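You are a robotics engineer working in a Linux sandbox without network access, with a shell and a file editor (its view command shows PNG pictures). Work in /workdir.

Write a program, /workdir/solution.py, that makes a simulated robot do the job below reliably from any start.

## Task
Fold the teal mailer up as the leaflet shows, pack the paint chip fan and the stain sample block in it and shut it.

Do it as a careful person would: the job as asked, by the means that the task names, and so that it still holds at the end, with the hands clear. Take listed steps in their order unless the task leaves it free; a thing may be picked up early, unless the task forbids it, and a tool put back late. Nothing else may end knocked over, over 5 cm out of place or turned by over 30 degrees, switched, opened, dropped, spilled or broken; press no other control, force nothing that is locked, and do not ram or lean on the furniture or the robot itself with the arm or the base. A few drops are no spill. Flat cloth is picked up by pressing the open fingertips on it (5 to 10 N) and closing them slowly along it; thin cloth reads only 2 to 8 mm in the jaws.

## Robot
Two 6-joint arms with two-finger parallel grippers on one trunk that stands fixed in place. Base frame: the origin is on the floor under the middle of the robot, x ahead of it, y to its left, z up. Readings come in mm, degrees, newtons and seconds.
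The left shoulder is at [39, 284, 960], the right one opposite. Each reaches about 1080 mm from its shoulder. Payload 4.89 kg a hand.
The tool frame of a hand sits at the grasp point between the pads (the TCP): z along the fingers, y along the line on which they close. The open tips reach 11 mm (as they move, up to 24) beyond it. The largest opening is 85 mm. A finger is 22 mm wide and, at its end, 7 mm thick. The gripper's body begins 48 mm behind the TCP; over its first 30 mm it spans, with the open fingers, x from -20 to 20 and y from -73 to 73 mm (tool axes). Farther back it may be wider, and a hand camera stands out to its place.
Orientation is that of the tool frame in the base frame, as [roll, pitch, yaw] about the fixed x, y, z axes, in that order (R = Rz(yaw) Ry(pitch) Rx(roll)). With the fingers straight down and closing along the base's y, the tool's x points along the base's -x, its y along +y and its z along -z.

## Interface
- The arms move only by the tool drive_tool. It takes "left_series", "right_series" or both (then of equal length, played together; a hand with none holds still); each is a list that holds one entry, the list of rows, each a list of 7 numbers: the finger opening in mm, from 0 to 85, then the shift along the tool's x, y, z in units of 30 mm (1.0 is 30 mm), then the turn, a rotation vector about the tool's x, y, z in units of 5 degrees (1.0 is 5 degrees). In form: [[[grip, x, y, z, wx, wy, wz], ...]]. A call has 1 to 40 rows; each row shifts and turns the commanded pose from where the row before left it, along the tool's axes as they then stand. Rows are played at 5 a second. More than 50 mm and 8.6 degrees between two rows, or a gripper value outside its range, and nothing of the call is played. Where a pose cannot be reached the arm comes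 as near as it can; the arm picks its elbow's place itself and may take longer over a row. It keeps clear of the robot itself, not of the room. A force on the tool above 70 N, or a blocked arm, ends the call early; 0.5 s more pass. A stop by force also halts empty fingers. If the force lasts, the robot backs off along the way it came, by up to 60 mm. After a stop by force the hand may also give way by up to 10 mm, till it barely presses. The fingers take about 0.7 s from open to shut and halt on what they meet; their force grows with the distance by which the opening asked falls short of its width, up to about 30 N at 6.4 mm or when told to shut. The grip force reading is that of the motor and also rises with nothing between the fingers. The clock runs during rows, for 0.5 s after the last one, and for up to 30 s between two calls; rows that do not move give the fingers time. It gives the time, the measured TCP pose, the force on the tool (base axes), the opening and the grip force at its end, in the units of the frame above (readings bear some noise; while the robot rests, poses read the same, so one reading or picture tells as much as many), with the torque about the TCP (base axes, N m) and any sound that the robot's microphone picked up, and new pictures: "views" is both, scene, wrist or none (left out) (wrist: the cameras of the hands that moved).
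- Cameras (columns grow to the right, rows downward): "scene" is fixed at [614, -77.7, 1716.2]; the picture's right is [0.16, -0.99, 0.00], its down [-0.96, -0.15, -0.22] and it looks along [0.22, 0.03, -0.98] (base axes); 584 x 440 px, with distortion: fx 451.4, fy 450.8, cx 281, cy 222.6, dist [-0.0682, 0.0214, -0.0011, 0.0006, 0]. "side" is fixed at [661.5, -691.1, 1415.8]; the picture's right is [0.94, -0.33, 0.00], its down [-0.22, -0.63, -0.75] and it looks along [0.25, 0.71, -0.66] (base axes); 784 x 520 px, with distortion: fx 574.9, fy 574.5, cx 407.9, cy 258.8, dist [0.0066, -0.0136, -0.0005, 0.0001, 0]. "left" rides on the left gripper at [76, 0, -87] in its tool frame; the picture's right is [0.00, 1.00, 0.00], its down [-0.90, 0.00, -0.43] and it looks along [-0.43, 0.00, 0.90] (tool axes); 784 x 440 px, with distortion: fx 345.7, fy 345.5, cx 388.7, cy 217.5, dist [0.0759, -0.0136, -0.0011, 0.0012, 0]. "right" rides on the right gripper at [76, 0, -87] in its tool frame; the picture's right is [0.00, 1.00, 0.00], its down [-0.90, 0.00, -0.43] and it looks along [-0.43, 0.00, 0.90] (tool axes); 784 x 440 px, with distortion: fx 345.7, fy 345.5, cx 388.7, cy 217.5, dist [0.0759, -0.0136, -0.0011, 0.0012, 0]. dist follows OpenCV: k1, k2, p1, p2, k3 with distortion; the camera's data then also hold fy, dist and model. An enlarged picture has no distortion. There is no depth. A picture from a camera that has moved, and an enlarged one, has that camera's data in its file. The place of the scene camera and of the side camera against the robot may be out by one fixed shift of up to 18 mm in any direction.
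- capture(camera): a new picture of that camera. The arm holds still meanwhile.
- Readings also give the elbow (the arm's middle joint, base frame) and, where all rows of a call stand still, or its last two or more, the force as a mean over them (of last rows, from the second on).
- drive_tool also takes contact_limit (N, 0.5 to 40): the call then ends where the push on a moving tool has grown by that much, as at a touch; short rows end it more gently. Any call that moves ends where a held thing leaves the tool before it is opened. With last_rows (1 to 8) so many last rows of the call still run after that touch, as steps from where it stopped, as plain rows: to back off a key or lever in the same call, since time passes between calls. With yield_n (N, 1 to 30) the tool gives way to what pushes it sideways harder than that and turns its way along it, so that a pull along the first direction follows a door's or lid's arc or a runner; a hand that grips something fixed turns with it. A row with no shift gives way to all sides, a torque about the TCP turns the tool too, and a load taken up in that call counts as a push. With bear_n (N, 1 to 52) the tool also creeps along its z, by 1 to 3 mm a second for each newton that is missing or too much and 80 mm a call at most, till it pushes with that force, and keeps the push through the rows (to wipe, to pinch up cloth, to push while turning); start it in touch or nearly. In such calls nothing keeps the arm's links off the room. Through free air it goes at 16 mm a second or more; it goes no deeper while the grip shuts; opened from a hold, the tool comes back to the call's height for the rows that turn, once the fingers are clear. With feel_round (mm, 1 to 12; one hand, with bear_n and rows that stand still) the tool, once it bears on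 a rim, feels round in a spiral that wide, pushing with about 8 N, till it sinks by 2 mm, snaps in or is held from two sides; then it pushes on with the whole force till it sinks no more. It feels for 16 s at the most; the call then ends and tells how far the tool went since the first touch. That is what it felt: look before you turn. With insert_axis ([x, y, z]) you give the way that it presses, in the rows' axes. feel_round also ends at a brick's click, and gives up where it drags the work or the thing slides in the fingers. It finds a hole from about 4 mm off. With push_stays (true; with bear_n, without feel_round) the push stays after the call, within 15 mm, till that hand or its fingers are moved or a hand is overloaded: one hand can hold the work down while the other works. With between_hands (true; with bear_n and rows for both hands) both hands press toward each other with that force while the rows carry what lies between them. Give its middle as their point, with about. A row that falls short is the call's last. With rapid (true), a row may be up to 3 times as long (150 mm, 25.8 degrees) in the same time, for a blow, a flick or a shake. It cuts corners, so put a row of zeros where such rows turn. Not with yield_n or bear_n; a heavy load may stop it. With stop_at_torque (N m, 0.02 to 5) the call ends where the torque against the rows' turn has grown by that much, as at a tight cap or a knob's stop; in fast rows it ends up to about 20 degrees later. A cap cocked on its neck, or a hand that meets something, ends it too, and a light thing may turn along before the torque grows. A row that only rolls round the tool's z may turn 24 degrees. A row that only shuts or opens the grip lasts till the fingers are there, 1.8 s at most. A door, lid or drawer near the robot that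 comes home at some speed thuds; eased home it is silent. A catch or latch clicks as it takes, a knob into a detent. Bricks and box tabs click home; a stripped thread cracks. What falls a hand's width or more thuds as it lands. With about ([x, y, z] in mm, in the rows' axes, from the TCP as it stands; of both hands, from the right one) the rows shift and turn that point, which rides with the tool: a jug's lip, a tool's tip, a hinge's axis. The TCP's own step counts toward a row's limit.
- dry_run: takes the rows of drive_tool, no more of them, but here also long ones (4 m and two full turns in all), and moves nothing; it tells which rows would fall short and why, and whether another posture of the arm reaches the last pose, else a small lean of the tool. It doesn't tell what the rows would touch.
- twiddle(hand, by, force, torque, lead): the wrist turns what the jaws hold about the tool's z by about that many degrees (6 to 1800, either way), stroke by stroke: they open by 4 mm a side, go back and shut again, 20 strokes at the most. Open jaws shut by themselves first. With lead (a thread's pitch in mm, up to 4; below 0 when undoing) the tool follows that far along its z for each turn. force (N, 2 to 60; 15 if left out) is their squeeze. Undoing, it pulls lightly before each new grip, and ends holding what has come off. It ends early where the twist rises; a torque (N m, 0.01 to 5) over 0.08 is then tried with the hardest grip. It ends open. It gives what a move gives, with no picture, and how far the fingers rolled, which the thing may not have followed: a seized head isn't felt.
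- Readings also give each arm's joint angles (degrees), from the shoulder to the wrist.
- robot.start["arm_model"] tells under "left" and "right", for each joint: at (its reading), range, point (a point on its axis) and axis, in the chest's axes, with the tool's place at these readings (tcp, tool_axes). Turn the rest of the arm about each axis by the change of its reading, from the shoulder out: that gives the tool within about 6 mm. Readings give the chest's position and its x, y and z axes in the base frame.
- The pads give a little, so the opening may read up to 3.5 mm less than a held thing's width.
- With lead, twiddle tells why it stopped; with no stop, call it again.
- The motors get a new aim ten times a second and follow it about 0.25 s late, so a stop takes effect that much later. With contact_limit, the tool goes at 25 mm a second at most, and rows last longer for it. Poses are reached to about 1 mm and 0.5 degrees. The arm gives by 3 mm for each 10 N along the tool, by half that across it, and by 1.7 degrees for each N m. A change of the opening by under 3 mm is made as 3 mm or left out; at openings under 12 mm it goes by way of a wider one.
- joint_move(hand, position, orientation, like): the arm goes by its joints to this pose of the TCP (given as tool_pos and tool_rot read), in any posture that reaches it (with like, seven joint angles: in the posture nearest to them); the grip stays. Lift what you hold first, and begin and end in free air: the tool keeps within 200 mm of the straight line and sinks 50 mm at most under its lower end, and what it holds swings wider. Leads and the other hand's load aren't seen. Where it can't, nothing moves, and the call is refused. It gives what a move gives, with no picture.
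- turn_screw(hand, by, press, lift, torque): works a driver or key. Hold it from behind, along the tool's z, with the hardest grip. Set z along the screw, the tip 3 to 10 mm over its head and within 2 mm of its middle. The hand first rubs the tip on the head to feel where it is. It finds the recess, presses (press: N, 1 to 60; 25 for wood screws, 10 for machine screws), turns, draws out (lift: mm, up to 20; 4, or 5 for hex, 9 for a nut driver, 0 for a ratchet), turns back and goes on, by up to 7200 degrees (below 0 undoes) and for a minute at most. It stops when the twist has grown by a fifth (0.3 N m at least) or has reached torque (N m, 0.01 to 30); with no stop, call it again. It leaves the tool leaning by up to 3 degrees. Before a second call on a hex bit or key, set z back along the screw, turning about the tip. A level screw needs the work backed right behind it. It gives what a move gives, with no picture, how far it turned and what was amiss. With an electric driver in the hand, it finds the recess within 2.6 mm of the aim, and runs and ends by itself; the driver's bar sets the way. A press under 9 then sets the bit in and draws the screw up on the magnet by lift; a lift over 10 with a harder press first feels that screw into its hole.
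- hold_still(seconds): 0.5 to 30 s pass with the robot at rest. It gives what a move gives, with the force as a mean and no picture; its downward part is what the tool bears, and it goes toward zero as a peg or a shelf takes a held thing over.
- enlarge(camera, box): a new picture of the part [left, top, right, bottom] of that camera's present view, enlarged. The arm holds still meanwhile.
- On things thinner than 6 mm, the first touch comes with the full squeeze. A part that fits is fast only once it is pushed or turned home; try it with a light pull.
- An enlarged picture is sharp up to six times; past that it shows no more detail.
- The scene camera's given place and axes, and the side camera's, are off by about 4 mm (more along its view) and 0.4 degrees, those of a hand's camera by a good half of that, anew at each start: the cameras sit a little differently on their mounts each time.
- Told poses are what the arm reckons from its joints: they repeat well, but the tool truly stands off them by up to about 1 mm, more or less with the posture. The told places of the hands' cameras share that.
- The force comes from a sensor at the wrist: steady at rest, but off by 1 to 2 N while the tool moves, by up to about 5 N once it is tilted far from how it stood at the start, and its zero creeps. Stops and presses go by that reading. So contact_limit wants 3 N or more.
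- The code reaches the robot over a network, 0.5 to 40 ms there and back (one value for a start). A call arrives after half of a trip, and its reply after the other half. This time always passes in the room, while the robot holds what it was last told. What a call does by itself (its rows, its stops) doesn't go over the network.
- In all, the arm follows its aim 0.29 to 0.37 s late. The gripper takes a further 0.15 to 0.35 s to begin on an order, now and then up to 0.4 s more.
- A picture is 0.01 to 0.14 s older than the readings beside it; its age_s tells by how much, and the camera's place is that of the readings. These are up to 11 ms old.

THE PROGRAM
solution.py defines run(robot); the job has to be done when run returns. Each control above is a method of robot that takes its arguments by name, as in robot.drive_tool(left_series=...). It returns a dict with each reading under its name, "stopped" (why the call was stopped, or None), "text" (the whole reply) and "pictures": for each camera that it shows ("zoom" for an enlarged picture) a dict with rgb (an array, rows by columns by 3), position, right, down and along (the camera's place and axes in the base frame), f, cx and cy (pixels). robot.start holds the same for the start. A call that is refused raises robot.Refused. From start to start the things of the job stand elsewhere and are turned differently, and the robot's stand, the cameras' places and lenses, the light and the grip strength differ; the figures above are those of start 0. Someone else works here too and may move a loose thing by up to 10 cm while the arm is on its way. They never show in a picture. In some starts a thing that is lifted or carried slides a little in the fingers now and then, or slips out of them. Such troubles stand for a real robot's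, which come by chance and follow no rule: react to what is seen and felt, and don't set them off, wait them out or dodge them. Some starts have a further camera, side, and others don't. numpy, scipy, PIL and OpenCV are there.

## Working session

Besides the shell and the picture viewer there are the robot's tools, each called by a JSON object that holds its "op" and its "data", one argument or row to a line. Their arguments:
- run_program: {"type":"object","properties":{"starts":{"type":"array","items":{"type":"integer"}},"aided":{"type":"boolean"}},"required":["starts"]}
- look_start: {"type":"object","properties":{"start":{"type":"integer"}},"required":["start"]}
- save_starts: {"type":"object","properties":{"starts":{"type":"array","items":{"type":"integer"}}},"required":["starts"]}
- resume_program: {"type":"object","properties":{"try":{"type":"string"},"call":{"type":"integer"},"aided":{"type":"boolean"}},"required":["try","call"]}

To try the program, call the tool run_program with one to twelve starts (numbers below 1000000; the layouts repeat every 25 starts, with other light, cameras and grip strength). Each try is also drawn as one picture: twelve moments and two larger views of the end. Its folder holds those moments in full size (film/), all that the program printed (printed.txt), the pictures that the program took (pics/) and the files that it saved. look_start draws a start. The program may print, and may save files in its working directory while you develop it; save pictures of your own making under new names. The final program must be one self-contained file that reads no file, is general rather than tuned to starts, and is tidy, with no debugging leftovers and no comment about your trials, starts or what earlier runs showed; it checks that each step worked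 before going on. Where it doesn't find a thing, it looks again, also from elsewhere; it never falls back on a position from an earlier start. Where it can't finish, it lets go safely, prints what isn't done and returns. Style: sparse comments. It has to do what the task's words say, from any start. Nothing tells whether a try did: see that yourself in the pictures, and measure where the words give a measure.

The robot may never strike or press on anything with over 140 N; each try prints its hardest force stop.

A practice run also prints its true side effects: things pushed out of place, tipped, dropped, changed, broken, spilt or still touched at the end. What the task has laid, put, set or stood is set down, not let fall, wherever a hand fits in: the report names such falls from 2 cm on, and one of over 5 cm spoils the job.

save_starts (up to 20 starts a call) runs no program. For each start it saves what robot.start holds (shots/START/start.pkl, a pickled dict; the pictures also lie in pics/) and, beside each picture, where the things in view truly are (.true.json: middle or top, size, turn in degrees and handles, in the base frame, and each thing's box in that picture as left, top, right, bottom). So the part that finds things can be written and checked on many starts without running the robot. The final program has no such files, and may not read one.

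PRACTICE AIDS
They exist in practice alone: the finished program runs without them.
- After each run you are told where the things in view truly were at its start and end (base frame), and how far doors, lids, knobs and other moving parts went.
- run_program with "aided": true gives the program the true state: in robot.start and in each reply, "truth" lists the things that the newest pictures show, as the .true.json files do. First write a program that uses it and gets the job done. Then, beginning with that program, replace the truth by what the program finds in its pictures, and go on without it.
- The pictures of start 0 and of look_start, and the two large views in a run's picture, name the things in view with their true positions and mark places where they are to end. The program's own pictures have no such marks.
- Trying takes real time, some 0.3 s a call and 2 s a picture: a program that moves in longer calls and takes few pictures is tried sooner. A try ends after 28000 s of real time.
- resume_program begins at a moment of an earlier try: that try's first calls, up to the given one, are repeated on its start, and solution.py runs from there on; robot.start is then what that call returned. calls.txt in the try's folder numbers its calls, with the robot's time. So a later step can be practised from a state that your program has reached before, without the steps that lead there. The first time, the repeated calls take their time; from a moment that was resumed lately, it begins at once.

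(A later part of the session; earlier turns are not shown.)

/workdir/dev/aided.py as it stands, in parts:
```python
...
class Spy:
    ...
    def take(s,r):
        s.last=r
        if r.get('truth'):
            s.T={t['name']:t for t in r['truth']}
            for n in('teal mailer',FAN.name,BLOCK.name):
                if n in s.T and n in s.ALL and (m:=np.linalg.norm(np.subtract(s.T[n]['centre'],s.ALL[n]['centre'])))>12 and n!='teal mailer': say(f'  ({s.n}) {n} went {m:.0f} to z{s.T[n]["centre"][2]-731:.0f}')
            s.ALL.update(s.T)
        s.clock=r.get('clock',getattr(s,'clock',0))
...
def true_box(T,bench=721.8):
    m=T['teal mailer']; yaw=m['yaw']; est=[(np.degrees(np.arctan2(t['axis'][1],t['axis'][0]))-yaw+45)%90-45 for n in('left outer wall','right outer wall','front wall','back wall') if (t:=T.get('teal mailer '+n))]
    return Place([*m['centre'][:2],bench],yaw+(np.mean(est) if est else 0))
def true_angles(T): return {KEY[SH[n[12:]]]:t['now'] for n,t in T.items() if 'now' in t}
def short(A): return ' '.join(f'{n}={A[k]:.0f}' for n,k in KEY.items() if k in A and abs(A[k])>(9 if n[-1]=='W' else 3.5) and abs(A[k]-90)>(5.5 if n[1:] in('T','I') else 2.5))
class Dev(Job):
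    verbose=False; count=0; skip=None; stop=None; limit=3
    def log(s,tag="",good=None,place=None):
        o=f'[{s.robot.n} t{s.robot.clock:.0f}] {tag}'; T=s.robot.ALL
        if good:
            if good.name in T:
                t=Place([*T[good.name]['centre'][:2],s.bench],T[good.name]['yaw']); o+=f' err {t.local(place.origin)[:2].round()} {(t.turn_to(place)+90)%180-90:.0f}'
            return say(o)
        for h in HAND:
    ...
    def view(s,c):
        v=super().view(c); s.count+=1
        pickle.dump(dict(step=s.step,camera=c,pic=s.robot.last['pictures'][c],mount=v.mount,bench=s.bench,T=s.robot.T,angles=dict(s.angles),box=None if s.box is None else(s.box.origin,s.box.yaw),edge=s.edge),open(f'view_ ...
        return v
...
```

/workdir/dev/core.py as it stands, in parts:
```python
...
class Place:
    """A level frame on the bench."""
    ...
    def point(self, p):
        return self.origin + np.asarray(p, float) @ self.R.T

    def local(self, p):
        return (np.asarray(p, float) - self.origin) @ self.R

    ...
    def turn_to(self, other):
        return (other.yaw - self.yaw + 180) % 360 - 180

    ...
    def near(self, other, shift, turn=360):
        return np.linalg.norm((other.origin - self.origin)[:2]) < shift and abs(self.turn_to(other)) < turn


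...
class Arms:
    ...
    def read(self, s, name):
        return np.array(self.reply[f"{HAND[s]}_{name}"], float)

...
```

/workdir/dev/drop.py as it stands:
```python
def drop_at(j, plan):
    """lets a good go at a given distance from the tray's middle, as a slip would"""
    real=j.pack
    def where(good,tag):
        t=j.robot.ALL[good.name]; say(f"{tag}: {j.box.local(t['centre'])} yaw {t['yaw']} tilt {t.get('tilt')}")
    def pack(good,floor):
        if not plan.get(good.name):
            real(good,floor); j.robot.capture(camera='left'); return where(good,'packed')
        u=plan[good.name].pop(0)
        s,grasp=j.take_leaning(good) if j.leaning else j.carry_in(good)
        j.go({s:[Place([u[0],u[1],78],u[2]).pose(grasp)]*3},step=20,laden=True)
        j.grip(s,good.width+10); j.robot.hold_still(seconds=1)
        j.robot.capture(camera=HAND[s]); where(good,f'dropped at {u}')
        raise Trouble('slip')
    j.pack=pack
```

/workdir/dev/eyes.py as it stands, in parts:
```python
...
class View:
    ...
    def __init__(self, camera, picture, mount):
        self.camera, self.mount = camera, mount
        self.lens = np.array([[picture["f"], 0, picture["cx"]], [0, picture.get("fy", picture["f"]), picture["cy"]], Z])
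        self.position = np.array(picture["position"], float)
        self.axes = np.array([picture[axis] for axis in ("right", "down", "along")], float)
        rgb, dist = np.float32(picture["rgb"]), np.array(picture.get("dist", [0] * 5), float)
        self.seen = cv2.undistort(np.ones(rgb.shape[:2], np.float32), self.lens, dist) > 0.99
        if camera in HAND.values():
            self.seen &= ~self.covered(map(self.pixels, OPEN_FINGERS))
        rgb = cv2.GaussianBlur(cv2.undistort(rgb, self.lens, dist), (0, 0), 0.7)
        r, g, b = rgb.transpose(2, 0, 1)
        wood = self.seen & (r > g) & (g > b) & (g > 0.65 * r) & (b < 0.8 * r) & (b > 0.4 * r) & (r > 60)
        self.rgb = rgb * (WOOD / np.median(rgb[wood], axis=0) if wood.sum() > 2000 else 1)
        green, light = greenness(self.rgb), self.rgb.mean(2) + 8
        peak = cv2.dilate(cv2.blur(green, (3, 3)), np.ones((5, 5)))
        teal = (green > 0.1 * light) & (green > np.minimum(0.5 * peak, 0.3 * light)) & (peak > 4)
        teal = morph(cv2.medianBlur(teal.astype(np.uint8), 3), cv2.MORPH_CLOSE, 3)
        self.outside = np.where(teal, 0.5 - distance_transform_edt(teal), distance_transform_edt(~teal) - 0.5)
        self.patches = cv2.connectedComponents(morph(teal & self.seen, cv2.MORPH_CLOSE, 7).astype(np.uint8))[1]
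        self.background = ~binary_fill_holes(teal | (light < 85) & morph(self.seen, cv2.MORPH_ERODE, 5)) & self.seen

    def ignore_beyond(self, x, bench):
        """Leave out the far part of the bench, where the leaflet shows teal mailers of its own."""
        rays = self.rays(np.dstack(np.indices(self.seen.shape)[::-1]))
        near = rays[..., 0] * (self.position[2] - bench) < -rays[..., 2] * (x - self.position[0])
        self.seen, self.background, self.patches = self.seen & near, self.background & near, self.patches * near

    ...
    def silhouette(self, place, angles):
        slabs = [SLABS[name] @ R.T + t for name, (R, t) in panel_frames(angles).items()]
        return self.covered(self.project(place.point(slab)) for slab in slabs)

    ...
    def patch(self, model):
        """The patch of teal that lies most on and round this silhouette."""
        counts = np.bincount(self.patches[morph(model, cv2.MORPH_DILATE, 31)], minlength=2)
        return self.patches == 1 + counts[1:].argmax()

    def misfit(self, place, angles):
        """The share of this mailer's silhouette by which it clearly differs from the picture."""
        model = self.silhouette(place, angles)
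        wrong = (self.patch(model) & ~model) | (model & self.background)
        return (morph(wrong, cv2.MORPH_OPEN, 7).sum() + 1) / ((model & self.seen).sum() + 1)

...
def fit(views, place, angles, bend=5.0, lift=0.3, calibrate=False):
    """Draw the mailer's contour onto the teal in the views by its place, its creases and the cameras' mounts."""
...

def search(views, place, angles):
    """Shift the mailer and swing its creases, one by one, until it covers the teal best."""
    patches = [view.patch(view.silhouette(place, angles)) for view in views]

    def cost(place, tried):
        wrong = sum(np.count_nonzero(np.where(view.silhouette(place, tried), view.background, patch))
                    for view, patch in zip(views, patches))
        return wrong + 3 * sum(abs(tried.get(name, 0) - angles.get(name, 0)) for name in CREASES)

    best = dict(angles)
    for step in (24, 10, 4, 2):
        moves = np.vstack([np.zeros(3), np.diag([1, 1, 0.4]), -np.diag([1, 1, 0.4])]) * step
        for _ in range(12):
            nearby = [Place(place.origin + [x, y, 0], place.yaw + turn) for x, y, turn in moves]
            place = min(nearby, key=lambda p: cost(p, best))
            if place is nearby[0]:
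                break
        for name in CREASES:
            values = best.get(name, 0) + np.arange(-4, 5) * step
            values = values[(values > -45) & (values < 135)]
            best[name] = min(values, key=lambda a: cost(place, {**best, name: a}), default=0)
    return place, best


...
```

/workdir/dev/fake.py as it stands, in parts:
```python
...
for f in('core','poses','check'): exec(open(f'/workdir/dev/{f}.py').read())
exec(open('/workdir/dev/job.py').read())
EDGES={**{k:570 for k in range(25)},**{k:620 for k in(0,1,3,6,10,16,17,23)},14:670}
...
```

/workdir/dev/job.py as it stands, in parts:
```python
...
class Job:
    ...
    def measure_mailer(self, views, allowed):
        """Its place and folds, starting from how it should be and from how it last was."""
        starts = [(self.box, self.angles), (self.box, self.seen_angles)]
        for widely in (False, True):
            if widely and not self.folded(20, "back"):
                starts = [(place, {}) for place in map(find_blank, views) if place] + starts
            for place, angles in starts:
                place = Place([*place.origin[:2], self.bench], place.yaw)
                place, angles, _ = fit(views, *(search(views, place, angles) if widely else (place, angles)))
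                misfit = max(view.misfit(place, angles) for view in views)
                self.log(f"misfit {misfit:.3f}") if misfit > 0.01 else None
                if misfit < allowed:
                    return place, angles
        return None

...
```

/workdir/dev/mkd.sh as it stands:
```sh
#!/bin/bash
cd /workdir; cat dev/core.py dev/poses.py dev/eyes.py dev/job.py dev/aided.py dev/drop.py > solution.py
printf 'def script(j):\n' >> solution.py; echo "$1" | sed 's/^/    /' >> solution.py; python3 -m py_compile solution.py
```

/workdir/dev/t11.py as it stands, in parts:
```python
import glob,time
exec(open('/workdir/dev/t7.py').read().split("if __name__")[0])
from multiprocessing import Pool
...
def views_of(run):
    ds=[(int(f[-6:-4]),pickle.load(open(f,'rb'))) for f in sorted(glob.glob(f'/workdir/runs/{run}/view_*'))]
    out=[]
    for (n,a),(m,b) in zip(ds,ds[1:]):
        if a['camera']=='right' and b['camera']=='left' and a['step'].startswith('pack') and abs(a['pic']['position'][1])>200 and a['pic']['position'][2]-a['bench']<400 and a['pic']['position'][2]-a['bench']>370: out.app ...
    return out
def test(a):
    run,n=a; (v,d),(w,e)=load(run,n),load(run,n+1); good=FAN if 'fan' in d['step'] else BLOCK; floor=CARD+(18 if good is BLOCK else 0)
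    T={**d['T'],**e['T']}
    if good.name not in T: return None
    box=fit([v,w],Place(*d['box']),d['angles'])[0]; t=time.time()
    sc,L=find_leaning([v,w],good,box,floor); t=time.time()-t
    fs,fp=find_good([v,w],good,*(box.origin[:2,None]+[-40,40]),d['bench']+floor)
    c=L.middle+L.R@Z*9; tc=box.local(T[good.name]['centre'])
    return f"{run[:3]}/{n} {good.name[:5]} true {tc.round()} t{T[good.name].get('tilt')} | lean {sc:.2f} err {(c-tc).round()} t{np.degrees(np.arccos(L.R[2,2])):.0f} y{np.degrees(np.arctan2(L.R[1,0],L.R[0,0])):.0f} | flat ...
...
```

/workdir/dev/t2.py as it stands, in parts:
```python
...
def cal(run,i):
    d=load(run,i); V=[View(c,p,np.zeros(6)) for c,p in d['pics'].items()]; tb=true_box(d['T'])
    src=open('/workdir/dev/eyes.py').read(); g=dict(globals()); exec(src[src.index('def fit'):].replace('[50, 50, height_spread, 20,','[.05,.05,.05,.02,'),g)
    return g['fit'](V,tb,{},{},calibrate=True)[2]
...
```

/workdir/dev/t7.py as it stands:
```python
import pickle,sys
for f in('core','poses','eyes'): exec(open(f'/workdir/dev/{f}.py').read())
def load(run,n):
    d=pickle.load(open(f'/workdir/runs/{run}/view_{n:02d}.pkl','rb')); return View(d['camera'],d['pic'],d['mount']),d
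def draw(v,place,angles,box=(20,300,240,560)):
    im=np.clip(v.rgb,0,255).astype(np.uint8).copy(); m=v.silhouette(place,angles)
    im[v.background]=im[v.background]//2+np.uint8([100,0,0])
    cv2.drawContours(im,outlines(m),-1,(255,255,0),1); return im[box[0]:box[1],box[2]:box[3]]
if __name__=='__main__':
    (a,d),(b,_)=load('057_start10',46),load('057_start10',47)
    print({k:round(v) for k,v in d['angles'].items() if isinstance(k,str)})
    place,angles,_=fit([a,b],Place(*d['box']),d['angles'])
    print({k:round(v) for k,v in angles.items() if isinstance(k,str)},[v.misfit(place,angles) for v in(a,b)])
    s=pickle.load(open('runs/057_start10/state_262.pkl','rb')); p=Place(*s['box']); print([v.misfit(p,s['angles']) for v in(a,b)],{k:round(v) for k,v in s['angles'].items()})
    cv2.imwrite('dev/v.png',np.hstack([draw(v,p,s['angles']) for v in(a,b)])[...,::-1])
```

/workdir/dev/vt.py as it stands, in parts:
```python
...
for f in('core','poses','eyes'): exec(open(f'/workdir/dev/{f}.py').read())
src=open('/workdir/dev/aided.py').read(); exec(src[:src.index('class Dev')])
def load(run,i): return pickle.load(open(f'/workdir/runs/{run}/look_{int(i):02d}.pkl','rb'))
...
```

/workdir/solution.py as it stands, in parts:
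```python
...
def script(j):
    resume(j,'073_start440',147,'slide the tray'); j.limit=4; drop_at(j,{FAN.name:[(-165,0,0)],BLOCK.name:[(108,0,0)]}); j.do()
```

```bash
cd /workdir && cat runs/073_start440/log.txt | tail -12; cat > dev/t12.py <<'E'
exec(open('/workdir/dev/t7.py').read().split("if __name__")[0])
exec(open('/workdir/dev/aided.py').read().split("class Dev")[0].replace("def say","def _say"))
(a,d),(b,e)=load('073_start440',1),load('073_start440',2)
T={**d['T'],**e['T']}; tb=true_box(T); ta=true_angles(T)
print(d['box'],tb.origin,tb.yaw)
place,angles,_=fit([a,b],Place(*d['box']),d['angles'])
print(tb.local(place.origin),tb.turn_to(place),[v.misfit(place,angles) for v in(a,b)],short(angles))
p2,a2,_=fit([a,b],place,angles); print(tb.local(p2.origin),tb.turn_to(p2),[v.misfit(p2,a2) for v in(a,b)],short(a2))
p3,a3,_=fit([a,b],tb,ta); print(tb.local(p3.origin),[v.misfit(p3,a3) for v in(a,b)],short(a3))
cv2.imwrite('dev/v.png',np.vstack([np.hstack([draw(v,p,an,(0,300,200,600)) for v in(a,b)]) for p,an in((place,angles),(tb,ta))])[...,::-1])
E
python3 dev/t12.py
```

```text
[125 t393] stage|r[1 6 0]|l[-2 -4  6]|[ 3 -7] -5 lT=98 lI=22 rT=72 rI=108
[126 t395] stage|r[1 6 0]|l[-2 -6  7]|[ 3 -6] -6 lT=98 lI=43 rT=72 rI=108
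[127 t396] stage|r[ 0  5 -1]|l[ 0 -4  6]|[ 3 -6] -6 lT=98 lI=56 rT=71 rI=109
[128 t398] squeezed 29.9 31N|r[-11   5  -1]|l[11 -3  6]|[-1 -9] -5 L=-20 lT=96 lI=66 rT=71 rI=109
[131 t404] squeezed 20.7 34N|r[3 7 0]|l[-3 -6  2]|[ 3 -7] -4 L=-20 lT=70 lI=110 rT=70 rI=110
  heard: click
[134 t409] squeezed 21.6 37N|r[3 7 0]|l[-4 -6  2]|[ 3 -8] -4 L=-20 lT=80 lI=100 rT=71 rI=109
[138 t418] pressed|[  3 -14] -1 L=-20 rT=73 rI=107
[140 t422] pressed|[  3 -14] -1 rT=73 rI=107
[147 t437] == x (off [ 2 -6] -0; rT~91/74 rI~90/105)|[ 0 -7] 0 L=-20 rT=74 rI=105
{1, -1} True True
(array([586.9,   0.3, 722.4]), -89.36039093076779) [574.   -2.  721.8] -89.42706130231653
[-0.   7.5  0.7] -0.006271835473768306 [np.float64(0.001821286283437678), np.float64(0.0026968547147919347)] F=83 B=97 L=-27 lW=9 rBE=86
[ 0.1 -2.2  0.7] 0.0688250074624932 [np.float64(2.7660221834979117e-05), np.float64(3.0438620521717955e-05)] F=84 L=-20 lFE=84 lBE=86 rFE=84 rBE=85
[ 0.4 -2.3  0.1] [np.float64(0.561486306833289), np.float64(0.5735206111169782)] B=12 L=-16 rT=74 rI=105
```

View /workdir/dev/v.png

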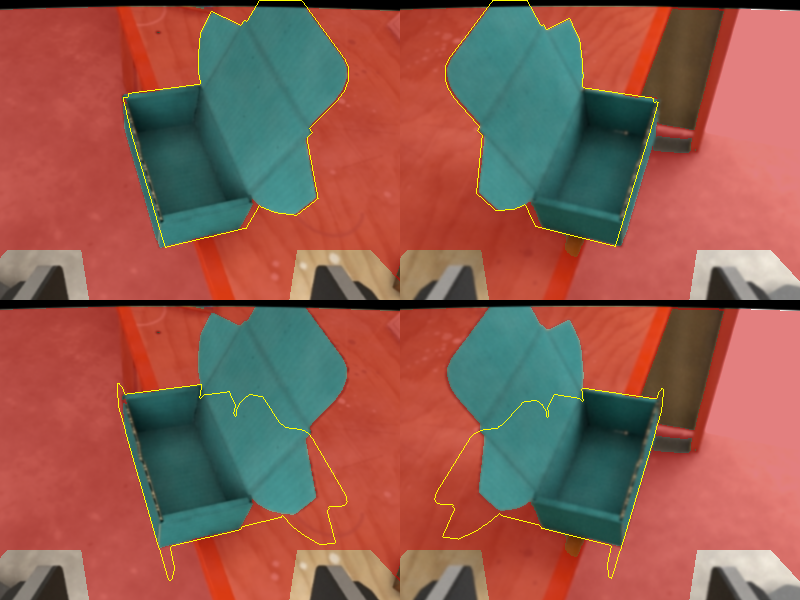

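```bash
cd /workdir && cat dev/t8.py; nproc; cat > dev/t13.py <<'E'
import glob,time
exec(open('/workdir/dev/t7.py').read().split("if __name__")[0])
exec(open('/workdir/dev/aided.py').read().split("class Dev")[0].replace("def say","def _say"))
from multiprocessing import Pool
def looks(run):
    ds=[(int(f[-6:-4]),pickle.load(open(f,'rb'))) for f in sorted(glob.glob(f'/workdir/runs/{run}/view_*'))]
    return [(run,n) for (n,a),(m,b) in zip(ds,ds[1:]) if a['camera']=='right' and b['camera']=='left' and a['box'] is not None and 370<a['pic']['position'][2]-a['bench']<400 and not a['step'].startswith(('find','move'))]
def refit(views,place,angles,keep):
    for k in range(4):
        last=place; place,found,_=fit(views,place,angles)
        if place.near(last,2.5): break
        if keep: angles=found
    return place,found,k
def test(a):
    run,n=a; (v,d),(w,e)=load(run,n),load(run,n+1); T={**d['T'],**e['T']}
    if 'teal mailer' not in T: return None
    tb=true_box(T); prior=Place(*d['box']); rng=np.random.default_rng(n); out=[]
    for view in(v,w): view.ignore_beyond(max(d['edge']+370,prior.origin[0]+280),d['bench'])
    t=rng.uniform(0,6.28)
    for off in(0,13):
        p=Place(prior.origin+off*np.array([np.cos(t),np.sin(t),0]),prior.yaw)
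        for f in(lambda:fit([v,w],p,d['angles']),lambda:refit([v,w],p,d['angles'],0),lambda:refit([v,w],p,d['angles'],1)):
            q,an,_=f(); out.append((np.linalg.norm(tb.local(q.origin)[:2]),max(x.misfit(q,an) for x in(v,w))))
    return d['step'],np.array(out)
jobs=[j for r in sys.argv[1:] for j in looks(r)]
with Pool(4) as p: R=list(filter(None,p.map(test,jobs)))
np.set_printoptions(precision=1)
for st in dict.fromkeys(r[0] for r in R):
    A=np.array([r[1] for r in R if r[0]==st]); print(f'{st[:26]:26} n{len(A)} mean',A[...,0].mean(0),'max',A[...,0].max(0),'bad',(A[...,1]>0.03).sum(0))
E
time OMP_NUM_THREADS=1 python3 dev/t13.py 069_start360 069_start440 060_start103 060_start105 060_start107 060_start109 060_start114 060_start122
```

```text
import glob,os,sys
from multiprocessing import Pool
exec(open('/workdir/dev/t7.py').read().split("if __name__")[0])
def one(run):
    caps=[int(l.split()[0]) for l in open(f'/workdir/runs/{run}/calls.txt') if 'capture' in l]; o=[]; empty=0
    for f in sorted(glob.glob(f'/workdir/runs/{run}/state_*')):
        c=int(f[-7:-4]); i=caps.index(c)+1; s=pickle.load(open(f,'rb')); vs=[load(run,n)[0] for n in(i-1,i)]
        empty+=sum(v.background.mean()<0.3 for v in vs)
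        m=max(v.misfit(Place(*s['box']),s['angles']) for v in vs)
        if m>0.006:o.append(f'{c}:{m:.3f}')
    return f'{run} empty {empty} '+' '.join(o)
with Pool(4) as p: print('\n'.join(p.map(one,sys.argv[1:])))
2
slide the blank to the edg n8 mean [1.2 1.2 1.1 1.2 1.2 1.1] max [2.1 2.1 2.1 2.1 2.1 2.1] bad [0 0 0 0 0 0]
fold the back wall         n8 mean [1.2 1.2 1.2 1.2 1.2 1.2] max [1.9 1.9 1.9 1.9 1.9 1.9] bad [0 0 0 1 0 0]
turn the mailer            n8 mean [1.1 1.1 1.1 1.1 1.1 1.1] max [2.2 2.2 2.1 2.2 2.2 2.1] bad [0 0 0 0 0 0]
turn the right ears in     n8 mean [1.2 1.2 1.2 1.2 1.2 1.2] max [2.3 2.3 2.3 2.3 2.3 2.3] bad [0 0 0 0 0 0]
roll the right wall        n8 mean [0.8 0.8 0.8 1.  0.8 0.8] max [1.8 1.8 1.8 2.6 1.8 1.8] bad [0 0 0 0 0 0]
roll the left wall         n8 mean [1.  1.  1.  1.  1.  1.1] max [2.1 2.1 2.1 2.  2.1 2. ] bad [0 0 0 0 0 0]
slide the tray onto the be n8 mean [1.  1.  1.  8.  8.  8.1] max [ 2.   2.   2.  11.3 11.2 11.4] bad [0 0 0 0 0 0]
pack the paint chip fan    n8 mean [1.2 1.2 1.2 2.3 2.3 2.4] max [ 2.5  2.5  2.5 10.  10.  10.1] bad [0 0 0 0 0 0]
pack the stain sample bloc n9 mean [1.2 1.3 1.3 1.2 1.3 1.3] max [2.3 2.3 2.3 2.3 2.3 2.3] bad [0 0 0 0 0 0]
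fold the right wing        n8 mean [1.1 1.1 1.1 4.2 4.2 4.2] max [2.3 2.3 2.3 9.8 9.8 9.9] bad [0 0 0 0 0 0]
fold the left wing         n8 mean [1.1 1.1 1.1 4.1 4.  4.2] max [ 2.4  2.4  2.4 10.6 10.4 10.9] bad [0 0 0 0 0 0]
fold the tuck flap         n8 mean [0.9 0.9 0.9 2.  2.  2. ] max [ 2.2  2.2  2.2 11.  10.9 11. ] bad [0 0 0 1 0 1]
lower the lid              n8 mean [0.8 0.8 0.8 5.5 5.4 5.6] max [ 1.8  1.9  1.9  9.8  9.8 10. ] bad [0 0 0 0 0 0]
shut the lid               n8 mean [0.9 0.9 0.9 4.8 4.2 3.1] max [2.  2.  2.  9.5 9.4 9.7] bad [0 0 0 0 0 0]
fold the front wall        n4 mean [1.4 1.4 1.4 1.4 1.4 1.4] max [1.6 1.6 1.6 1.6 1.6 1.6] bad [0 0 0 0 0 0]
real	2m13.855s
user	4m11.489s
sys	0m2.354s
```

```bash
cd /workdir && cat > dev/t14.py <<'E'
exec(open('/workdir/dev/t13.py').read().split("def refit")[0])
def raw(view,place,angles):
    model=view.silhouette(place,angles); return ((view.patch(model)&~model)|(model&view.background)).sum()/(model&view.seen).sum()
def test(a):
    run,n=a; (v,d),(w,e)=load(run,n),load(run,n+1); T={**d['T'],**e['T']}
    if 'teal mailer' not in T: return None
    tb=true_box(T); prior=Place(*d['box']); out=[]
    for view in(v,w): view.ignore_beyond(max(d['edge']+370,prior.origin[0]+280),d['bench'])
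    for off in(0,8,14,24,-14):
        p=Place(prior.point([0,off,0]),prior.yaw)
        q=fit([v,w],p,d['angles'])
        c=[q]+[fit([v,w],Place(q[0].point([0,k,0]),q[0].yaw),d['angles']) for k in(-10,10)]
        err=[np.linalg.norm(tb.local(x[0].origin)[:2]) for x in c]
        m=[sum(y.misfit(*x[:2]) for y in(v,w)) for x in c]; r=[sum(raw(y,*x[:2]) for y in(v,w)) for x in c]
        out.append((err[0],err[np.argmin(m)],err[np.argmin(r)],max(y.misfit(*q[:2]) for y in(v,w))*100))
    return d['step'],np.array(out)
jobs=[j for r in sys.argv[1:] for j in looks(r)]
with Pool(2) as p: R=list(filter(None,p.map(test,jobs)))
np.set_printoptions(precision=1)
for st in dict.fromkeys(r[0] for r in R):
    A=np.array([r[1] for r in R if r[0]==st]); print(f'{st[:22]:22} n{len(A)}',' | '.join(' '.join(f'{x:4.1f}' for x in row) for row in A.max(0)))
E
time OMP_NUM_THREADS=1 python3 dev/t14.py 069_start360 060_start103 060_start105 060_start107
```

```text
slide the blank to the n4  1.5  1.5  1.5  0.3 |  1.5  1.5  1.5  0.3 |  1.5  1.5  1.5  0.3 |  1.5  1.5  1.5  0.3 |  1.5  1.5  1.5  0.3
fold the back wall     n4  1.4  1.4  1.4  0.2 |  1.4  1.4  1.4  0.7 |  1.3  1.4  1.4  2.6 |  1.3  1.4  1.4 19.1 |  1.4  1.4  1.4  0.2
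turn the mailer        n4  1.2  1.1  1.2  0.0 |  1.2  1.1  1.2  0.0 |  1.2  1.1  1.2  0.0 |  1.2  1.1  1.2  0.0 |  1.2  1.1  1.2  0.0
turn the right ears in n4  1.7  1.7  1.7  0.1 |  1.7  1.7  1.7  0.1 |  1.7  1.7  1.7  0.1 |  1.7  1.7  1.7  0.1 |  1.7  1.7  1.7  0.1
roll the right wall    n4  1.1  1.1  1.6  0.0 |  1.1  1.1  1.1  0.0 |  3.4  1.1  1.4  0.0 |  7.3  1.1  2.2  0.0 |  1.1  1.1  1.6  0.0
roll the left wall     n4  1.2  1.2  1.2  0.0 |  9.6  1.2  1.2  1.7 | 11.7  1.2  1.2  3.5 | 12.2  1.2  1.2  3.8 |  1.2  1.2  1.2  0.0
slide the tray onto th n4  1.1  1.1  1.1  0.0 | 11.0  1.1  1.1  2.4 | 11.1  1.1  1.1  2.4 | 11.1  1.1  1.1  2.6 |  1.1  1.1  1.1  0.0
pack the paint chip fa n4  1.0  1.0  1.0  0.0 |  1.0  1.0  1.0  0.0 | 12.1  0.9  0.9  3.3 | 13.5  1.0  1.0  4.7 |  1.0  1.0  1.0  0.0
pack the stain sample  n5  1.4  1.4  1.4  0.0 | 10.0  1.4  1.4  1.5 | 12.5  1.4  1.4  3.7 | 14.0  1.4  1.4  5.1 |  1.4  1.4  1.4  0.0
fold the right wing    n4  1.3  1.3  1.3  0.0 | 11.0  1.3  1.3  2.0 | 11.0  1.3  1.3  2.0 | 15.2  1.3  1.3  5.6 |  1.3  1.3  1.3  0.0
fold the left wing     n4  1.3  1.3  1.3  0.0 | 10.4  1.3  1.3  1.6 | 10.5  1.3  1.3  1.6 | 15.1  1.3  1.3  6.1 |  1.3  1.3  1.3  0.0
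fold the tuck flap     n4  1.0  1.0  1.0  0.0 | 10.9  1.0  1.0  2.9 | 11.0  1.0  1.0  2.9 | 13.4  1.0  1.0  6.4 |  0.9 10.9 10.9 16.4
lower the lid          n4  0.9  0.9  0.9  0.0 |  9.8  0.9  0.9  0.4 |  9.9  0.9  0.9  0.6 | 12.3  0.9  0.9  7.8 |  0.9  0.9  0.9  0.0
shut the lid           n4  1.4  1.4  1.4  0.0 |  9.6  1.4  1.4  2.3 |  9.7  1.4  1.4  2.5 | 10.4  1.4  1.4  8.4 |  1.4  1.4  1.4  0.0
real	2m14.025s
user	3m45.972s
sys	0m1.303s
```

```bash
cd /workdir && python3 - <<'E'
p='/workdir/dev/eyes.py'; s=open(p).read()
s=s.replace('''def search(views, place, angles):''','''def best_fit(views, place, angles):
    """Leaning walls can mimic a shift towards the lid, so the fit is also begun before and behind its result."""
    best = np.inf, place, angles
    for shift in (0, -10, 10, -10):
        found = fit(views, Place([*best[1].point(Y * shift)[:2], place.origin[2]], best[1].yaw), angles)[:2]
        misfit = max(view.misfit(*found) for view in views)
        if misfit < best[0] - 1e-4:
            best = misfit, *found
    return best


def search(views, place, angles):''')
open(p,'w').write(s)
p='/workdir/dev/job.py'; s=open(p).read()
s=s.replace('''                place, angles, _ = fit(views, *(search(views, place, angles) if widely else (place, angles)))
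                misfit = max(view.misfit(place, angles) for view in views)
''','''                misfit, place, angles = best_fit(views, *(search(views, place, angles) if widely else (place, angles)))
''')
open(p,'w').write(s)
E
cat > dev/t15.py <<'E'
exec(open('/workdir/dev/t13.py').read().split("def refit")[0])
exec(open('/workdir/dev/job.py').read())
class J(Job):
    def __init__(s): pass
    def log(s,*a): pass
def test(a):
    run,n=a; (v,d),(w,e)=load(run,n),load(run,n+1); T={**d['T'],**e['T']}
    if 'teal mailer' not in T: return None
    tb=true_box(T); prior=Place(*d['box']); out=[]
    for view in(v,w): view.ignore_beyond(max(d['edge']+370,prior.origin[0]+280),d['bench'])
    for u,off,yaw in((0,0,0),(0,9,0),(0,-14,0),(15,24,4),(-50,50,-8),(40,-60,10)):
        j=J(); j.box=Place(prior.point([u,off,0]),prior.yaw+yaw); j.angles=j.seen_angles=d['angles']; j.bench=d['bench']; t=time.time()
        f=j.measure_mailer([v,w],0.03)
        out.append((np.linalg.norm(tb.local(f[0].origin)[:2]) if f else 99,time.time()-t))
    return d['step'],np.array(out)
jobs=[j for r in sys.argv[1:] for j in looks(r)]
with Pool(2) as p: R=list(filter(None,p.map(test,jobs)))
for st in dict.fromkeys(r[0] for r in R):
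    A=np.array([r[1] for r in R if r[0]==st]); print(f'{st[:22]:22} n{len(A)}',' | '.join(f'{x:4.1f} {t:3.1f}s' for x,t in A.max(0)))
E
time OMP_NUM_THREADS=1 python3 dev/t15.py 069_start360 060_start103 060_start105
```

```text
slide the blank to the n3  0.7 1.1s |  0.7 1.4s |  0.7 1.2s |  0.7 1.0s |  0.7 1.1s |  0.6 4.7s
fold the back wall     n3  1.4 1.0s |  1.4 1.0s |  1.4 1.0s |  1.4 1.1s |  1.3 4.4s |  1.4 4.2s
turn the mailer        n3  0.9 1.2s |  0.9 1.0s |  0.9 1.1s |  0.9 1.0s |  0.9 1.0s |  0.9 4.4s
turn the right ears in n3  0.7 1.1s |  0.7 1.1s |  0.7 1.2s |  0.6 1.2s |  3.6 1.0s |  0.6 4.6s
roll the right wall    n3  1.1 1.0s |  1.1 1.2s |  1.1 1.1s |  1.1 1.0s |  7.5 1.0s |  1.0 4.6s
roll the left wall     n3  1.2 1.3s |  1.2 1.0s |  1.2 1.1s |  1.2 1.1s |  1.2 1.1s |  1.3 4.5s
slide the tray onto th n3  1.1 1.1s |  1.1 1.1s |  1.1 1.0s |  1.1 1.0s |  1.1 1.0s |  1.1 6.4s
pack the paint chip fa n3  1.0 1.5s |  1.0 1.4s |  1.0 1.2s |  0.9 1.0s |  0.9 4.4s |  0.9 4.5s
pack the stain sample  n4  1.4 1.1s |  1.4 1.1s |  1.4 1.3s |  1.4 1.0s |  1.4 4.4s |  1.4 4.6s
fold the right wing    n3  1.3 1.0s |  1.3 1.0s |  1.3 1.1s |  1.3 1.0s |  1.3 4.6s |  1.3 4.3s
fold the left wing     n3  1.3 1.0s |  1.3 1.0s |  1.3 1.0s |  1.3 1.0s |  1.3 4.5s |  1.3 4.4s
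fold the tuck flap     n3  1.0 1.0s |  1.0 1.1s |  1.0 1.0s |  1.0 1.0s |  1.1 4.4s | 99.0 6.5s
lower the lid          n3  0.4 1.0s |  0.4 1.0s |  0.4 1.9s |  0.4 1.5s |  0.5 5.3s |  0.3 4.3s
shut the lid           n3  1.4 1.0s |  1.4 1.1s |  1.4 1.0s |  1.4 1.0s |  1.4 1.1s |  1.3 4.4s
real	4m35.917s
user	7m41.847s
sys	0m1.074s
```

```bash
cd /workdir && python3 - <<'E'
p='/workdir/dev/eyes.py'; s=open(p).read()
a=s.index('def best_fit'); b=s.index('def search(')
s=s[:a]+'''def best_fit(views, place, angles):
    """Leaning walls can mimic a shift towards the lid, so the fit is also begun before and behind its result."""
    best, least = (place, angles), np.inf
    for shift in (0, -10, 10, -10):
        found = fit(views, Place([*best[0].point(Y * shift)[:2], place.origin[2]], best[0].yaw), angles)[:2]
        misfit = sum(view.misfit(*found, grain=2) for view in views)
        if misfit < least:
            best, least = found, misfit
    return best


'''+s[b:]
s=s.replace('def misfit(self, place, angles):','def misfit(self, place, angles, grain=7):').replace('cv2.MORPH_OPEN, 7).sum() + 1)','cv2.MORPH_OPEN, grain).sum() + 1)')
open(p,'w').write(s)
p='/workdir/dev/job.py'; s=open(p).read()
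s=s.replace('''                misfit, place, angles = best_fit(views, *(search(views, place, angles) if widely else (place, angles)))
''','''                place, angles = best_fit(views, *(search(views, place, angles) if widely else (place, angles)))
                misfit = max(view.misfit(place, angles) for view in views)
''')
open(p,'w').write(s)
E
sed -i 's/for u,off,yaw in.*:/for u,off,yaw in((0,0,0),(0,9,0),(0,-14,0),(-50,50,-8)):/' dev/t15.py
time OMP_NUM_THREADS=1 timeout 570 python3 dev/t15.py 069_start360 060_start103 060_start105 060_start109 060_start114 057_start10 058_start20
```

```text
slide the blank to the n7  2.1 1.1s |  2.1 1.0s |  2.1 1.0s |  1.7 4.4s
fold the back wall     n7  1.9 1.0s |  1.9 1.1s |  1.9 1.0s |  5.0 5.2s
turn the mailer        n9  2.2 1.2s |  2.2 1.3s |  2.2 1.2s |  2.2 1.1s
turn the right ears in n6  2.3 1.0s |  2.3 1.0s |  2.3 1.0s |  2.2 1.0s
roll the right wall    n6  2.7 1.0s |  2.8 1.3s |  2.7 1.0s |  1.2 1.0s
roll the left wall     n6  2.0 1.0s |  2.0 1.0s |  2.0 1.1s |  2.1 1.1s
slide the tray onto th n6  1.3 1.0s |  1.2 1.1s |  1.2 1.1s |  1.3 1.3s
pack the paint chip fa n6  2.5 1.1s |  2.5 1.1s |  2.5 1.1s |  2.5 4.6s
pack the stain sample  n7  2.2 1.2s |  2.2 1.1s |  2.2 1.2s |  2.2 4.2s
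fold the right wing    n6  1.5 1.0s |  1.5 0.9s |  1.4 1.1s |  1.3 4.2s
fold the left wing     n6  2.4 1.0s |  2.3 1.0s |  2.3 1.0s |  2.4 4.3s
fold the tuck flap     n6  2.2 1.0s |  2.2 1.1s |  2.2 1.0s |  2.2 4.4s
lower the lid          n6  1.6 1.0s |  1.6 1.0s |  1.6 1.1s |  1.6 4.3s
shut the lid           n8  1.6 4.0s |  1.6 3.7s |  1.5 3.6s |  1.6 3.7s
fold the front wall    n3  1.6 1.0s |  1.6 1.0s |  1.6 0.9s |  1.5 4.5s
real	4m37.673s
user	8m38.040s
sys	0m1.990s
```

```bash
cd /workdir && sed -i 's/        if misfit < least:/        if misfit < 0.8 * least:/' dev/eyes.py && sed -i "s/^jobs=\[j for r in sys.argv\[1:\] for j in looks(r)\]/jobs=[j for r in sys.argv[1:] for j in looks(r) if load(*j)[1]['step'].startswith(('roll','lower','turn the r'))]/" dev/t15.py && OMP_NUM_THREADS=1 timeout 570 python3 dev/t15.py 069_start360 060_start103 060_start105 060_start109 060_start114 057_start10
python3 - <<'E'
import pickle,numpy as np
d=pickle.load(open('/workdir/runs/073_start440/state_147.pkl','rb')); print(d['box'])
E
dev/mkd.sh "resume(j,'073_start440',147,'slide the tray'); j.limit=4; j.look(); drop_at(j,{FAN.name:[(-165,0,0)],BLOCK.name:[(108,0,0)]}); j.do()"
```

```text
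turn the right ears in n6  2.3 0.9s |  2.3 0.9s |  2.3 0.9s |  2.2 0.9s
roll the right wall    n6  2.7 0.9s |  2.8 0.9s |  2.7 0.9s |  1.2 0.9s
roll the left wall     n6  2.0 0.9s |  2.0 0.9s |  2.0 0.9s |  2.1 0.9s
lower the lid          n6  1.6 0.9s |  1.6 0.9s |  1.6 0.9s |  1.6 4.0s
(array([581.35504159,  -1.84271004, 722.24108067]), -89.48661977667437)
```

{"op": "resume_program", "data": {
  "try": "073_start440",
  "call": 191,
  "aided": true
}}

```text
start 440: the program ran to its end; ended at 875 s after 157 calls; force stops 0; side effects: none; picture: runs/074_start440/film.png
truly, at the start (base frame, mm): teal mailer middle [798.0, 17.0, 723.0], turned 22.0 degrees; paint chip fan middle [690.0, 387.0, 731.0], turned 155.0 degrees; teal mailer inside top [797.0, 20.0, 725.0], turned 22.0 degrees; stain sample block middle [839.0, -242.0, 731.0], turned 131.0 degrees; teal mailer tuck flap middle [707.0, 241.0, 723.0], turned to -0.0 degrees (shut 90.0, open 0.0); teal mailer left inner wall middle [618.0, -56.0, 723.0], turned to -0.0 degrees (shut 90.0, open 0.0); teal mailer left lid wing middle [639.0, 129.0, 723.0], turned to 0.0 degrees (shut 90.0, open 0.0); teal mailer left front ear middle [724.0, -101.0, 723.0], turned to -0.0 degrees (shut 90.0, open 0.0); teal mailer left wall top middle [650.0, -43.0, 723.0], turned to -0.0 degrees (shut 90.0, open 0.0); teal mailer lid middle [736.0, 169.0, 723.0], turned to -0.0 degrees (shut 90.0, open 0.0); teal mailer left outer wall middle [682.0, -30.0, 723.0], turned to -0.0 degrees (shut 90.0, open 0.0); teal mailer right lid wing middle [834.0, 208.0, 723.0], turned to 0.0 degrees (shut 90.0, open 0.0); teal mailer left back ear middle [663.0, 50.0, 723.0], turned to 0.0 degrees (shut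 90.0, open 0.0); teal mailer back wall middle [767.0, 94.0, 723.0], turned to -0.0 degrees (shut 90.0, open 0.0); teal mailer front wall middle [829.0, -60.0, 723.0], turned to 0.0 degrees (shut 90.0, open 0.0); teal mailer right back ear middle [872.0, 135.0, 723.0], turned to 0.0 degrees (shut 90.0, open 0.0)
truly, at the end (base frame, mm): teal mailer middle [662.0, -2.0, 723.0], turned -92.0 degrees; paint chip fan middle [659.0, -8.0, 734.0], turned 88.0 degrees; stain sample block middle [658.0, -2.0, 751.0], turned 89.0 degrees; teal mailer left wall top middle [664.0, 88.0, 786.0], turned to 93.0 degrees (shut 90.0, open 0.0); teal mailer right wall top middle [660.0, -92.0, 786.0], turned to 94.6 degrees (shut 90.0, open 0.0); teal mailer left outer wall middle [665.0, 92.0, 755.0], turned to 89.6 degrees (shut 90.0, open 0.0); teal mailer left lid wing middle [666.0, 80.0, 761.0], turned to 89.0 degrees (shut 90.0, open 0.0); teal mailer left inner wall middle [664.0, 84.0, 755.0], turned to 86.3 degrees (shut 90.0, open 0.0); teal mailer right outer wall middle [659.0, -95.0, 755.0], turned to 89.6 degrees (shut 90.0, open 0.0); teal mailer right lid wing middle [661.0, -84.0, 761.0], turned to 89.0 degrees (shut 90.0, open 0.0); teal mailer right inner wall middle [660.0, -88.0, 755.0], turned to 84.8 degrees (shut 90.0, open 0.0); teal mailer lid middle [662.0, -2.0, 784.0], turned to 91.5 degrees (shut 90.0, open 0.0); teal mailer front wall middle [610.0, -1.0, 755.0], turned to 89.3 degrees (shut 90.0, open 0.0); teal mailer tuck flap middle [613.0, -1.0, 754.0], turned to 88.1 degrees (shut 90.0, open 0.0); teal mailer back wall middle [713.0, -3.0, 755.0], turned to 91.1 degrees (shut 90.0, open 0.0)
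truly, parts that move: teal mailer tuck flap turns from 90 (shut) to 0 (open) degrees: -0 at the start, -0.1 to 112.6 on the way, 88.1 at the end; teal mailer left inner wall turns from 90 (shut) to 0 (open) degrees: -0 at the start, -0 to 109.6 on the way, 86.3 at the end; teal mailer left lid wing turns from 90 (shut) to 0 (open) degrees: 0 at the start, 0 to 172 on the way, 89 at the end; teal mailer left front ear turns from 90 (shut) to 0 (open) degrees: -0 at the start, -0 to 89.5 on the way, 89.5 at the end; teal mailer left wall top turns from 90 (shut) to 0 (open) degrees: -0 at the start, -0 to 98.4 on the way, 93 at the end; teal mailer lid turns from 90 (shut) to 0 (open) degrees: -0 at the start, -44.8 to 91.5 on the way, 91.5 at the end; teal mailer left outer wall turns from 90 (shut) to 0 (open) degrees: -0 at the start, -0 to 90.4 on the way, 89.6 at the end; teal mailer right lid wing turns from 90 (shut) to 0 (open) degrees: 0 at the start, -0.1 to 172 on the way, 89 at the end
DONE
```

```bash
cd /workdir && cat runs/074_start440/log.txt | cut -c1-150
```

```text
[150 t440] == find the mailer (off [ 0 -9] 0; rT~92/74 rI~90/105)|[0 2] 0 L=-20 rT=74 rI=105
[153 t450] pinch 9.5 37N|[1 2] 0 L=-20 rT=75 rI=104
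  heard: click
[156 t461] pressed|[2 1] 0 L=-20
[158 t465] pressed|[2 1] 0 L=-20
[164 t479] == slide the tray onto the bench (off [ 1 -1] -0; rI~92/85)|[1 1] -0 L=-20
[166 t486] closely paint chip fan 0.57 err [-0.  1.] 0
[168 t488] closely paint chip fan 0.65 err [-0.  1.] 0
[171 t494] pinch 42.0 36N|[1 1] -0 L=-20
  (172) paint chip fan went 396 to z78
  (173) paint chip fan went 165 to z78
  (174) paint chip fan went 78 to z0
  heard: thud
dropped at (-165, 0, 0): [-165.3    0.9    8.8] yaw 91.0 tilt 0
[176 t507] trouble slip|[1 1] -0 L=-20
[182 t520] == pack the paint chip fan (off [0 0] 0; )|[1 2] -0 L=-20
[182 t520] in tray paint chip fan 0.00 lean 0.38 [-146.9  -10.8   32.9]|[1 2] -0 L=-20
[185 t529] locate paint chip fan 0.63 err [-1.  1.] 0
[187 t535] closely paint chip fan 0.59 err [1. 0.] 0
[189 t537] closely paint chip fan 0.53 err [6. 0.] 0
[192 t544] pinch 42.0 36N|[1 2] -0 L=-20
  (193) paint chip fan went 188 to z78
  (194) paint chip fan went 45 to z33
  (195) paint chip fan went 16 to z17
[195 t553] placed|[1 2] -0 L=-20
  (196) paint chip fan went 14 to z3
packed: [ 6.6  1.6 11.8] yaw 90.0 tilt 0
[201 t564] == pack the paint chip fan (off [0 1] -0; )|[1 2] -0 L=-20
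[201 t564] in tray paint chip fan 0.59 lean 0.26 [-32.3 -12.7  34.3]|[1 2] -0 L=-20
[203 t573] closely stain sample block 0.74 err [ 0. -1.] 0
[205 t575] closely stain sample block 0.72 err [ 0. -1.] 0
[208 t581] pinch 50.0 36N|[1 2] -0 L=-20
  (209) stain sample block went 305 to z78
  (210) stain sample block went 108 to z78
  (211) stain sample block went 37 to z42
dropped at (108, 0, 0): [115.   -3.2  50.8] yaw 90.0 tilt 58
[213 t592] trouble slip|[0 2] -0 L=-20
[219 t602] misfit 0.053|[0 2] -0 L=-20
[219 t602] misfit 0.053|[0 2] -0 L=-20
[219 t602] misfit 0.053|[0 2] -0 L=-20
[219 t602] misfit 0.053|[0 2] -0 L=-20
[222 t610] misfit 0.050|[0 2] -0 L=-20
[222 t610] misfit 0.050|[0 2] -0 L=-20
[222 t610] misfit 0.050|[0 2] -0 L=-20
[222 t610] misfit 0.050|[0 2] -0 L=-20
[225 t619] misfit 0.053|[0 2] -0 
[225 t619] misfit 0.053|[0 2] -0 
[225 t619] misfit 0.053|[0 2] -0 
[225 t619] misfit 0.053|[0 2] -0 
[228 t627] misfit 0.055|[0 2] -0 L=-20
[228 t627] == pack the stain sample block (off [0 0] -0; )|[0 2] -0 L=-20
[228 t627] in tray stain sample block 0.14 lean 0.66 [106.5  -6.   46.9]|[0 2] -0 L=-20
[231 t638] pinch 50.0 37N|[0 2] -0 L=-20
  (232) stain sample block went 120 to z80
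  (233) stain sample block went 47 to z33
[234 t648] placed|[0 2] -0 L=-20
packed: [-0.1  2.7 28.8] yaw 90.0 tilt 0
[240 t655] == pack the stain sample block (off [-1  3] -0; )|[0 2] -0 L=-20
[240 t655] in tray stain sample block 0.68 lean 0.36 [ 36.5 -11.5  43.4]|[0 2] -0 L=-20
[243 t670] pinch 2.7 31N|[0 1] -0 L=-4
[246 t681] wing|[-1 -3] -0 L=-7 T=4 rW=172
[252 t696] == fold the right wing (off [ 0 -4] -0; )|[1 2] -0 L=-14
[255 t709] pinch 2.7 32N|[ 2 -1] 0 L=-4
[258 t718] wing|[ 2 -3] 0 L=-5 lW=172
[264 t734] == fold the left wing (off [ 0 -5] 0; )|[0 2] -0 L=-12
[270 t758] pinch 3.2 32N|l[ 0 -3 22]|[0 2] -0 
[271 t762] tuck|r[-2  1  6]|l[ 0 -2 21]|[0 2] -0 L=-45 T=113
[279 t786] == fold the tuck flap (off [0 0] -0; )|[0 2] -0 L=-6 T=58
[285 t809] lid|l[ 1 -4 23]|[1 0] -2 L=64 T=58
[291 t826] == lower the lid (off [ 1 -2] -1; )|[0 2] -0 L=32 T=58
[296 t850] ridge|r[-1 -4  4]|l[ 0  2 21]|[0 2] -0 L=55 T=111
[297 t852] entered|l[ 1  1 21]|[0 2] -0 L=66 T=106
[299 t859] pressed at -13.9|l[ 0  2 22]|[0 2] -0 
[304 t875] == shut the lid (off [0 0] 0; )|[1 2] -0 
```

```bash
cd /workdir && sed -i "s/    c=L.middle+L.R@Z\*9;/    bs=find_good([v,w],good,*(box.point(L.middle)[:2,None]+[-40,40]),d['bench'])[0]; t=bs\n    c=L.middle+L.R@Z*9;/; s/{t:.1f}s\"/beside {t:.2f}\"/; s/Pool(4)/Pool(2)/" dev/t11.py && OMP_NUM_THREADS=1 python3 dev/t11.py 070_start122 074_start440 066_start122 064_start122 | cut -c1-130
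```

```text
070/3 paint true [-50.   6.  49.] t37 | lean 0.64 err [0. 0. 0.] t39 y0 | flat 0.44 [-46.  18.] beside 0.46
070/5 paint true [-130.   -6.   48.] t40 | lean 0.45 err [ 0. -0.  0.] t41 y0 | flat 0.12 [-46.  28.] beside 0.33
070/7 paint true [-130.   -7.   47.] t40 | lean 0.54 err [1. 1. 0.] t41 y0 | flat 0.29 [-46.  39.] beside 0.18
070/9 paint true [-1. -1. 12.] t0 | lean 0.21 err [-26.  -6.  30.] t30 y5 | flat 0.58 [-1. -1.] beside 0.58
070/13 stain true [55. -8. 57.] t31 | lean 0.67 err [-1.  0. -0.] t32 y0 | flat 0.48 [31. -0.] beside 0.49
070/15 stain true [129. -24.  48.] t41 | lean 0.43 err [-1. 16. -2.] t45 y0 | flat 0.08 [ 33. -21.] beside 0.45
070/17 stain true [129. -25.  48.] t41 | lean 0.41 err [ 3. 16. -4.] t43 y-10 | flat 0.10 [ 30. -13.] beside 0.29
070/19 stain true [129. -28.  48.] t41 | lean 0.44 err [-1. 14. -2.] t45 y0 | flat 0.07 [ 32. -26.] beside 0.50
070/21 stain true [141.  -6.  42.] t36 | lean 0.50 err [-4.  1. -2.] t37 y30 | flat 0.04 [-44. -38.] beside 0.47
070/23 stain true [141.  -7.  42.] t36 | lean 0.43 err [ 3. 15. -2.] t37 y0 | flat 0.04 [-40. -44.] beside 0.50
070/25 stain true [141.  -9.  43.] t36 | lean 0.55 err [-4.  3. -2.] t37 y30 | flat 0.04 [ -3. -33.] beside 0.53
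070/27 stain true [156.   3.   9.] t0 | lean 0.28 err [-15. -14.  31.] t37 y20 | flat 0.04 [-38. -40.] beside 0.70
074/7 paint true [-165.    1.    9.] t0 | lean 0.38 err [ 14. -11.  32.] t32 y-10 | flat 0.00 [ 41. -45.] beside 0.61
074/13 paint true [ 7.  1. 12.] t0 | lean 0.26 err [-35. -13.  30.] t30 y10 | flat 0.59 [ 7. -3.] beside 0.60
074/17 stain true [115.  -3.  51.] t58 | lean 0.66 err [-1. -3.  1.] t58 y0 | flat 0.23 [50. -3.] beside 0.45
074/19 stain true [115.  -4.  51.] t58 | lean 0.65 err [-1. -4.  1.] t58 y-5 | flat 0.21 [50.  6.] beside 0.50
074/21 stain true [115.  -4.  51.] t58 | lean 0.67 err [-1.  0.  1.] t58 y0 | flat 0.21 [44. 11.] beside 0.44
074/23 stain true [115.  -3.  51.] t58 | lean 0.66 err [-1. -3.  1.] t58 y0 | flat 0.22 [50. -3.] beside 0.44
074/25 stain true [ 0. -1. 29.] t0 | lean 0.36 err [ 33. -10.  23.] t24 y-10 | flat 0.68 [ 7. -2.] beside 0.69
066/3 stain true [114.  -3.  52.] t57 | lean 0.67 err [ 0. -1.  0.] t58 y0 | flat 0.21 [50. -1.] beside 0.46
066/5 stain true [114.  -4.  51.] t57 | lean 0.65 err [ 0. -2.  0.] t58 y-5 | flat 0.20 [50.  7.] beside 0.50
066/7 stain true [114.  -4.  51.] t57 | lean 0.67 err [0. 0. 0.] t58 y0 | flat 0.20 [46. 15.] beside 0.45
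066/9 stain true [114.  -3.  51.] t57 | lean 0.68 err [ 0. -1.  0.] t58 y0 | flat 0.21 [50. -1.] beside 0.46
066/13 stain true [26.  0. 29.] t0 | lean 0.36 err [15. -9. 24.] t26 y-10 | flat 0.64 [22.  1.] beside 0.65
064/3 paint true [-128.    2.   48.] t41 | lean 0.47 err [2. 2. 1.] t43 y0 | flat 0.15 [-46.  39.] beside 0.28
064/5 paint true [-129.    1.   49.] t41 | lean 0.53 err [3. 1. 1.] t43 y0 | flat 0.26 [-46.  46.] beside 0.18
064/27 paint true [-128.    2.   49.] t41 | lean 0.48 err [2. 2. 1.] t43 y0 | flat 0.15 [-46.  39.] beside 0.34
064/29 paint true [-128.    1.   48.] t41 | lean 0.53 err [2. 1. 1.] t43 y0 | flat 0.26 [-46.  46.] beside 0.18
064/51 paint true [-128.    2.   49.] t41 | lean 0.47 err [2. 2. 1.] t43 y0 | flat 0.15 [-46.  38.] beside 0.30
064/53 paint true [-128.    1.   49.] t41 | lean 0.52 err [2. 1. 1.] t43 y0 | flat 0.26 [-46.  46.] beside 0.18
064/75 paint true [-128.    2.   49.] t41 | lean 0.47 err [2. 2. 1.] t43 y0 | flat 0.15 [-46.  38.] beside 0.30
064/77 paint true [-129.    2.   49.] t41 | lean 0.53 err [3. 0. 1.] t43 y0 | flat 0.26 [-46.  46.] beside 0.18
```

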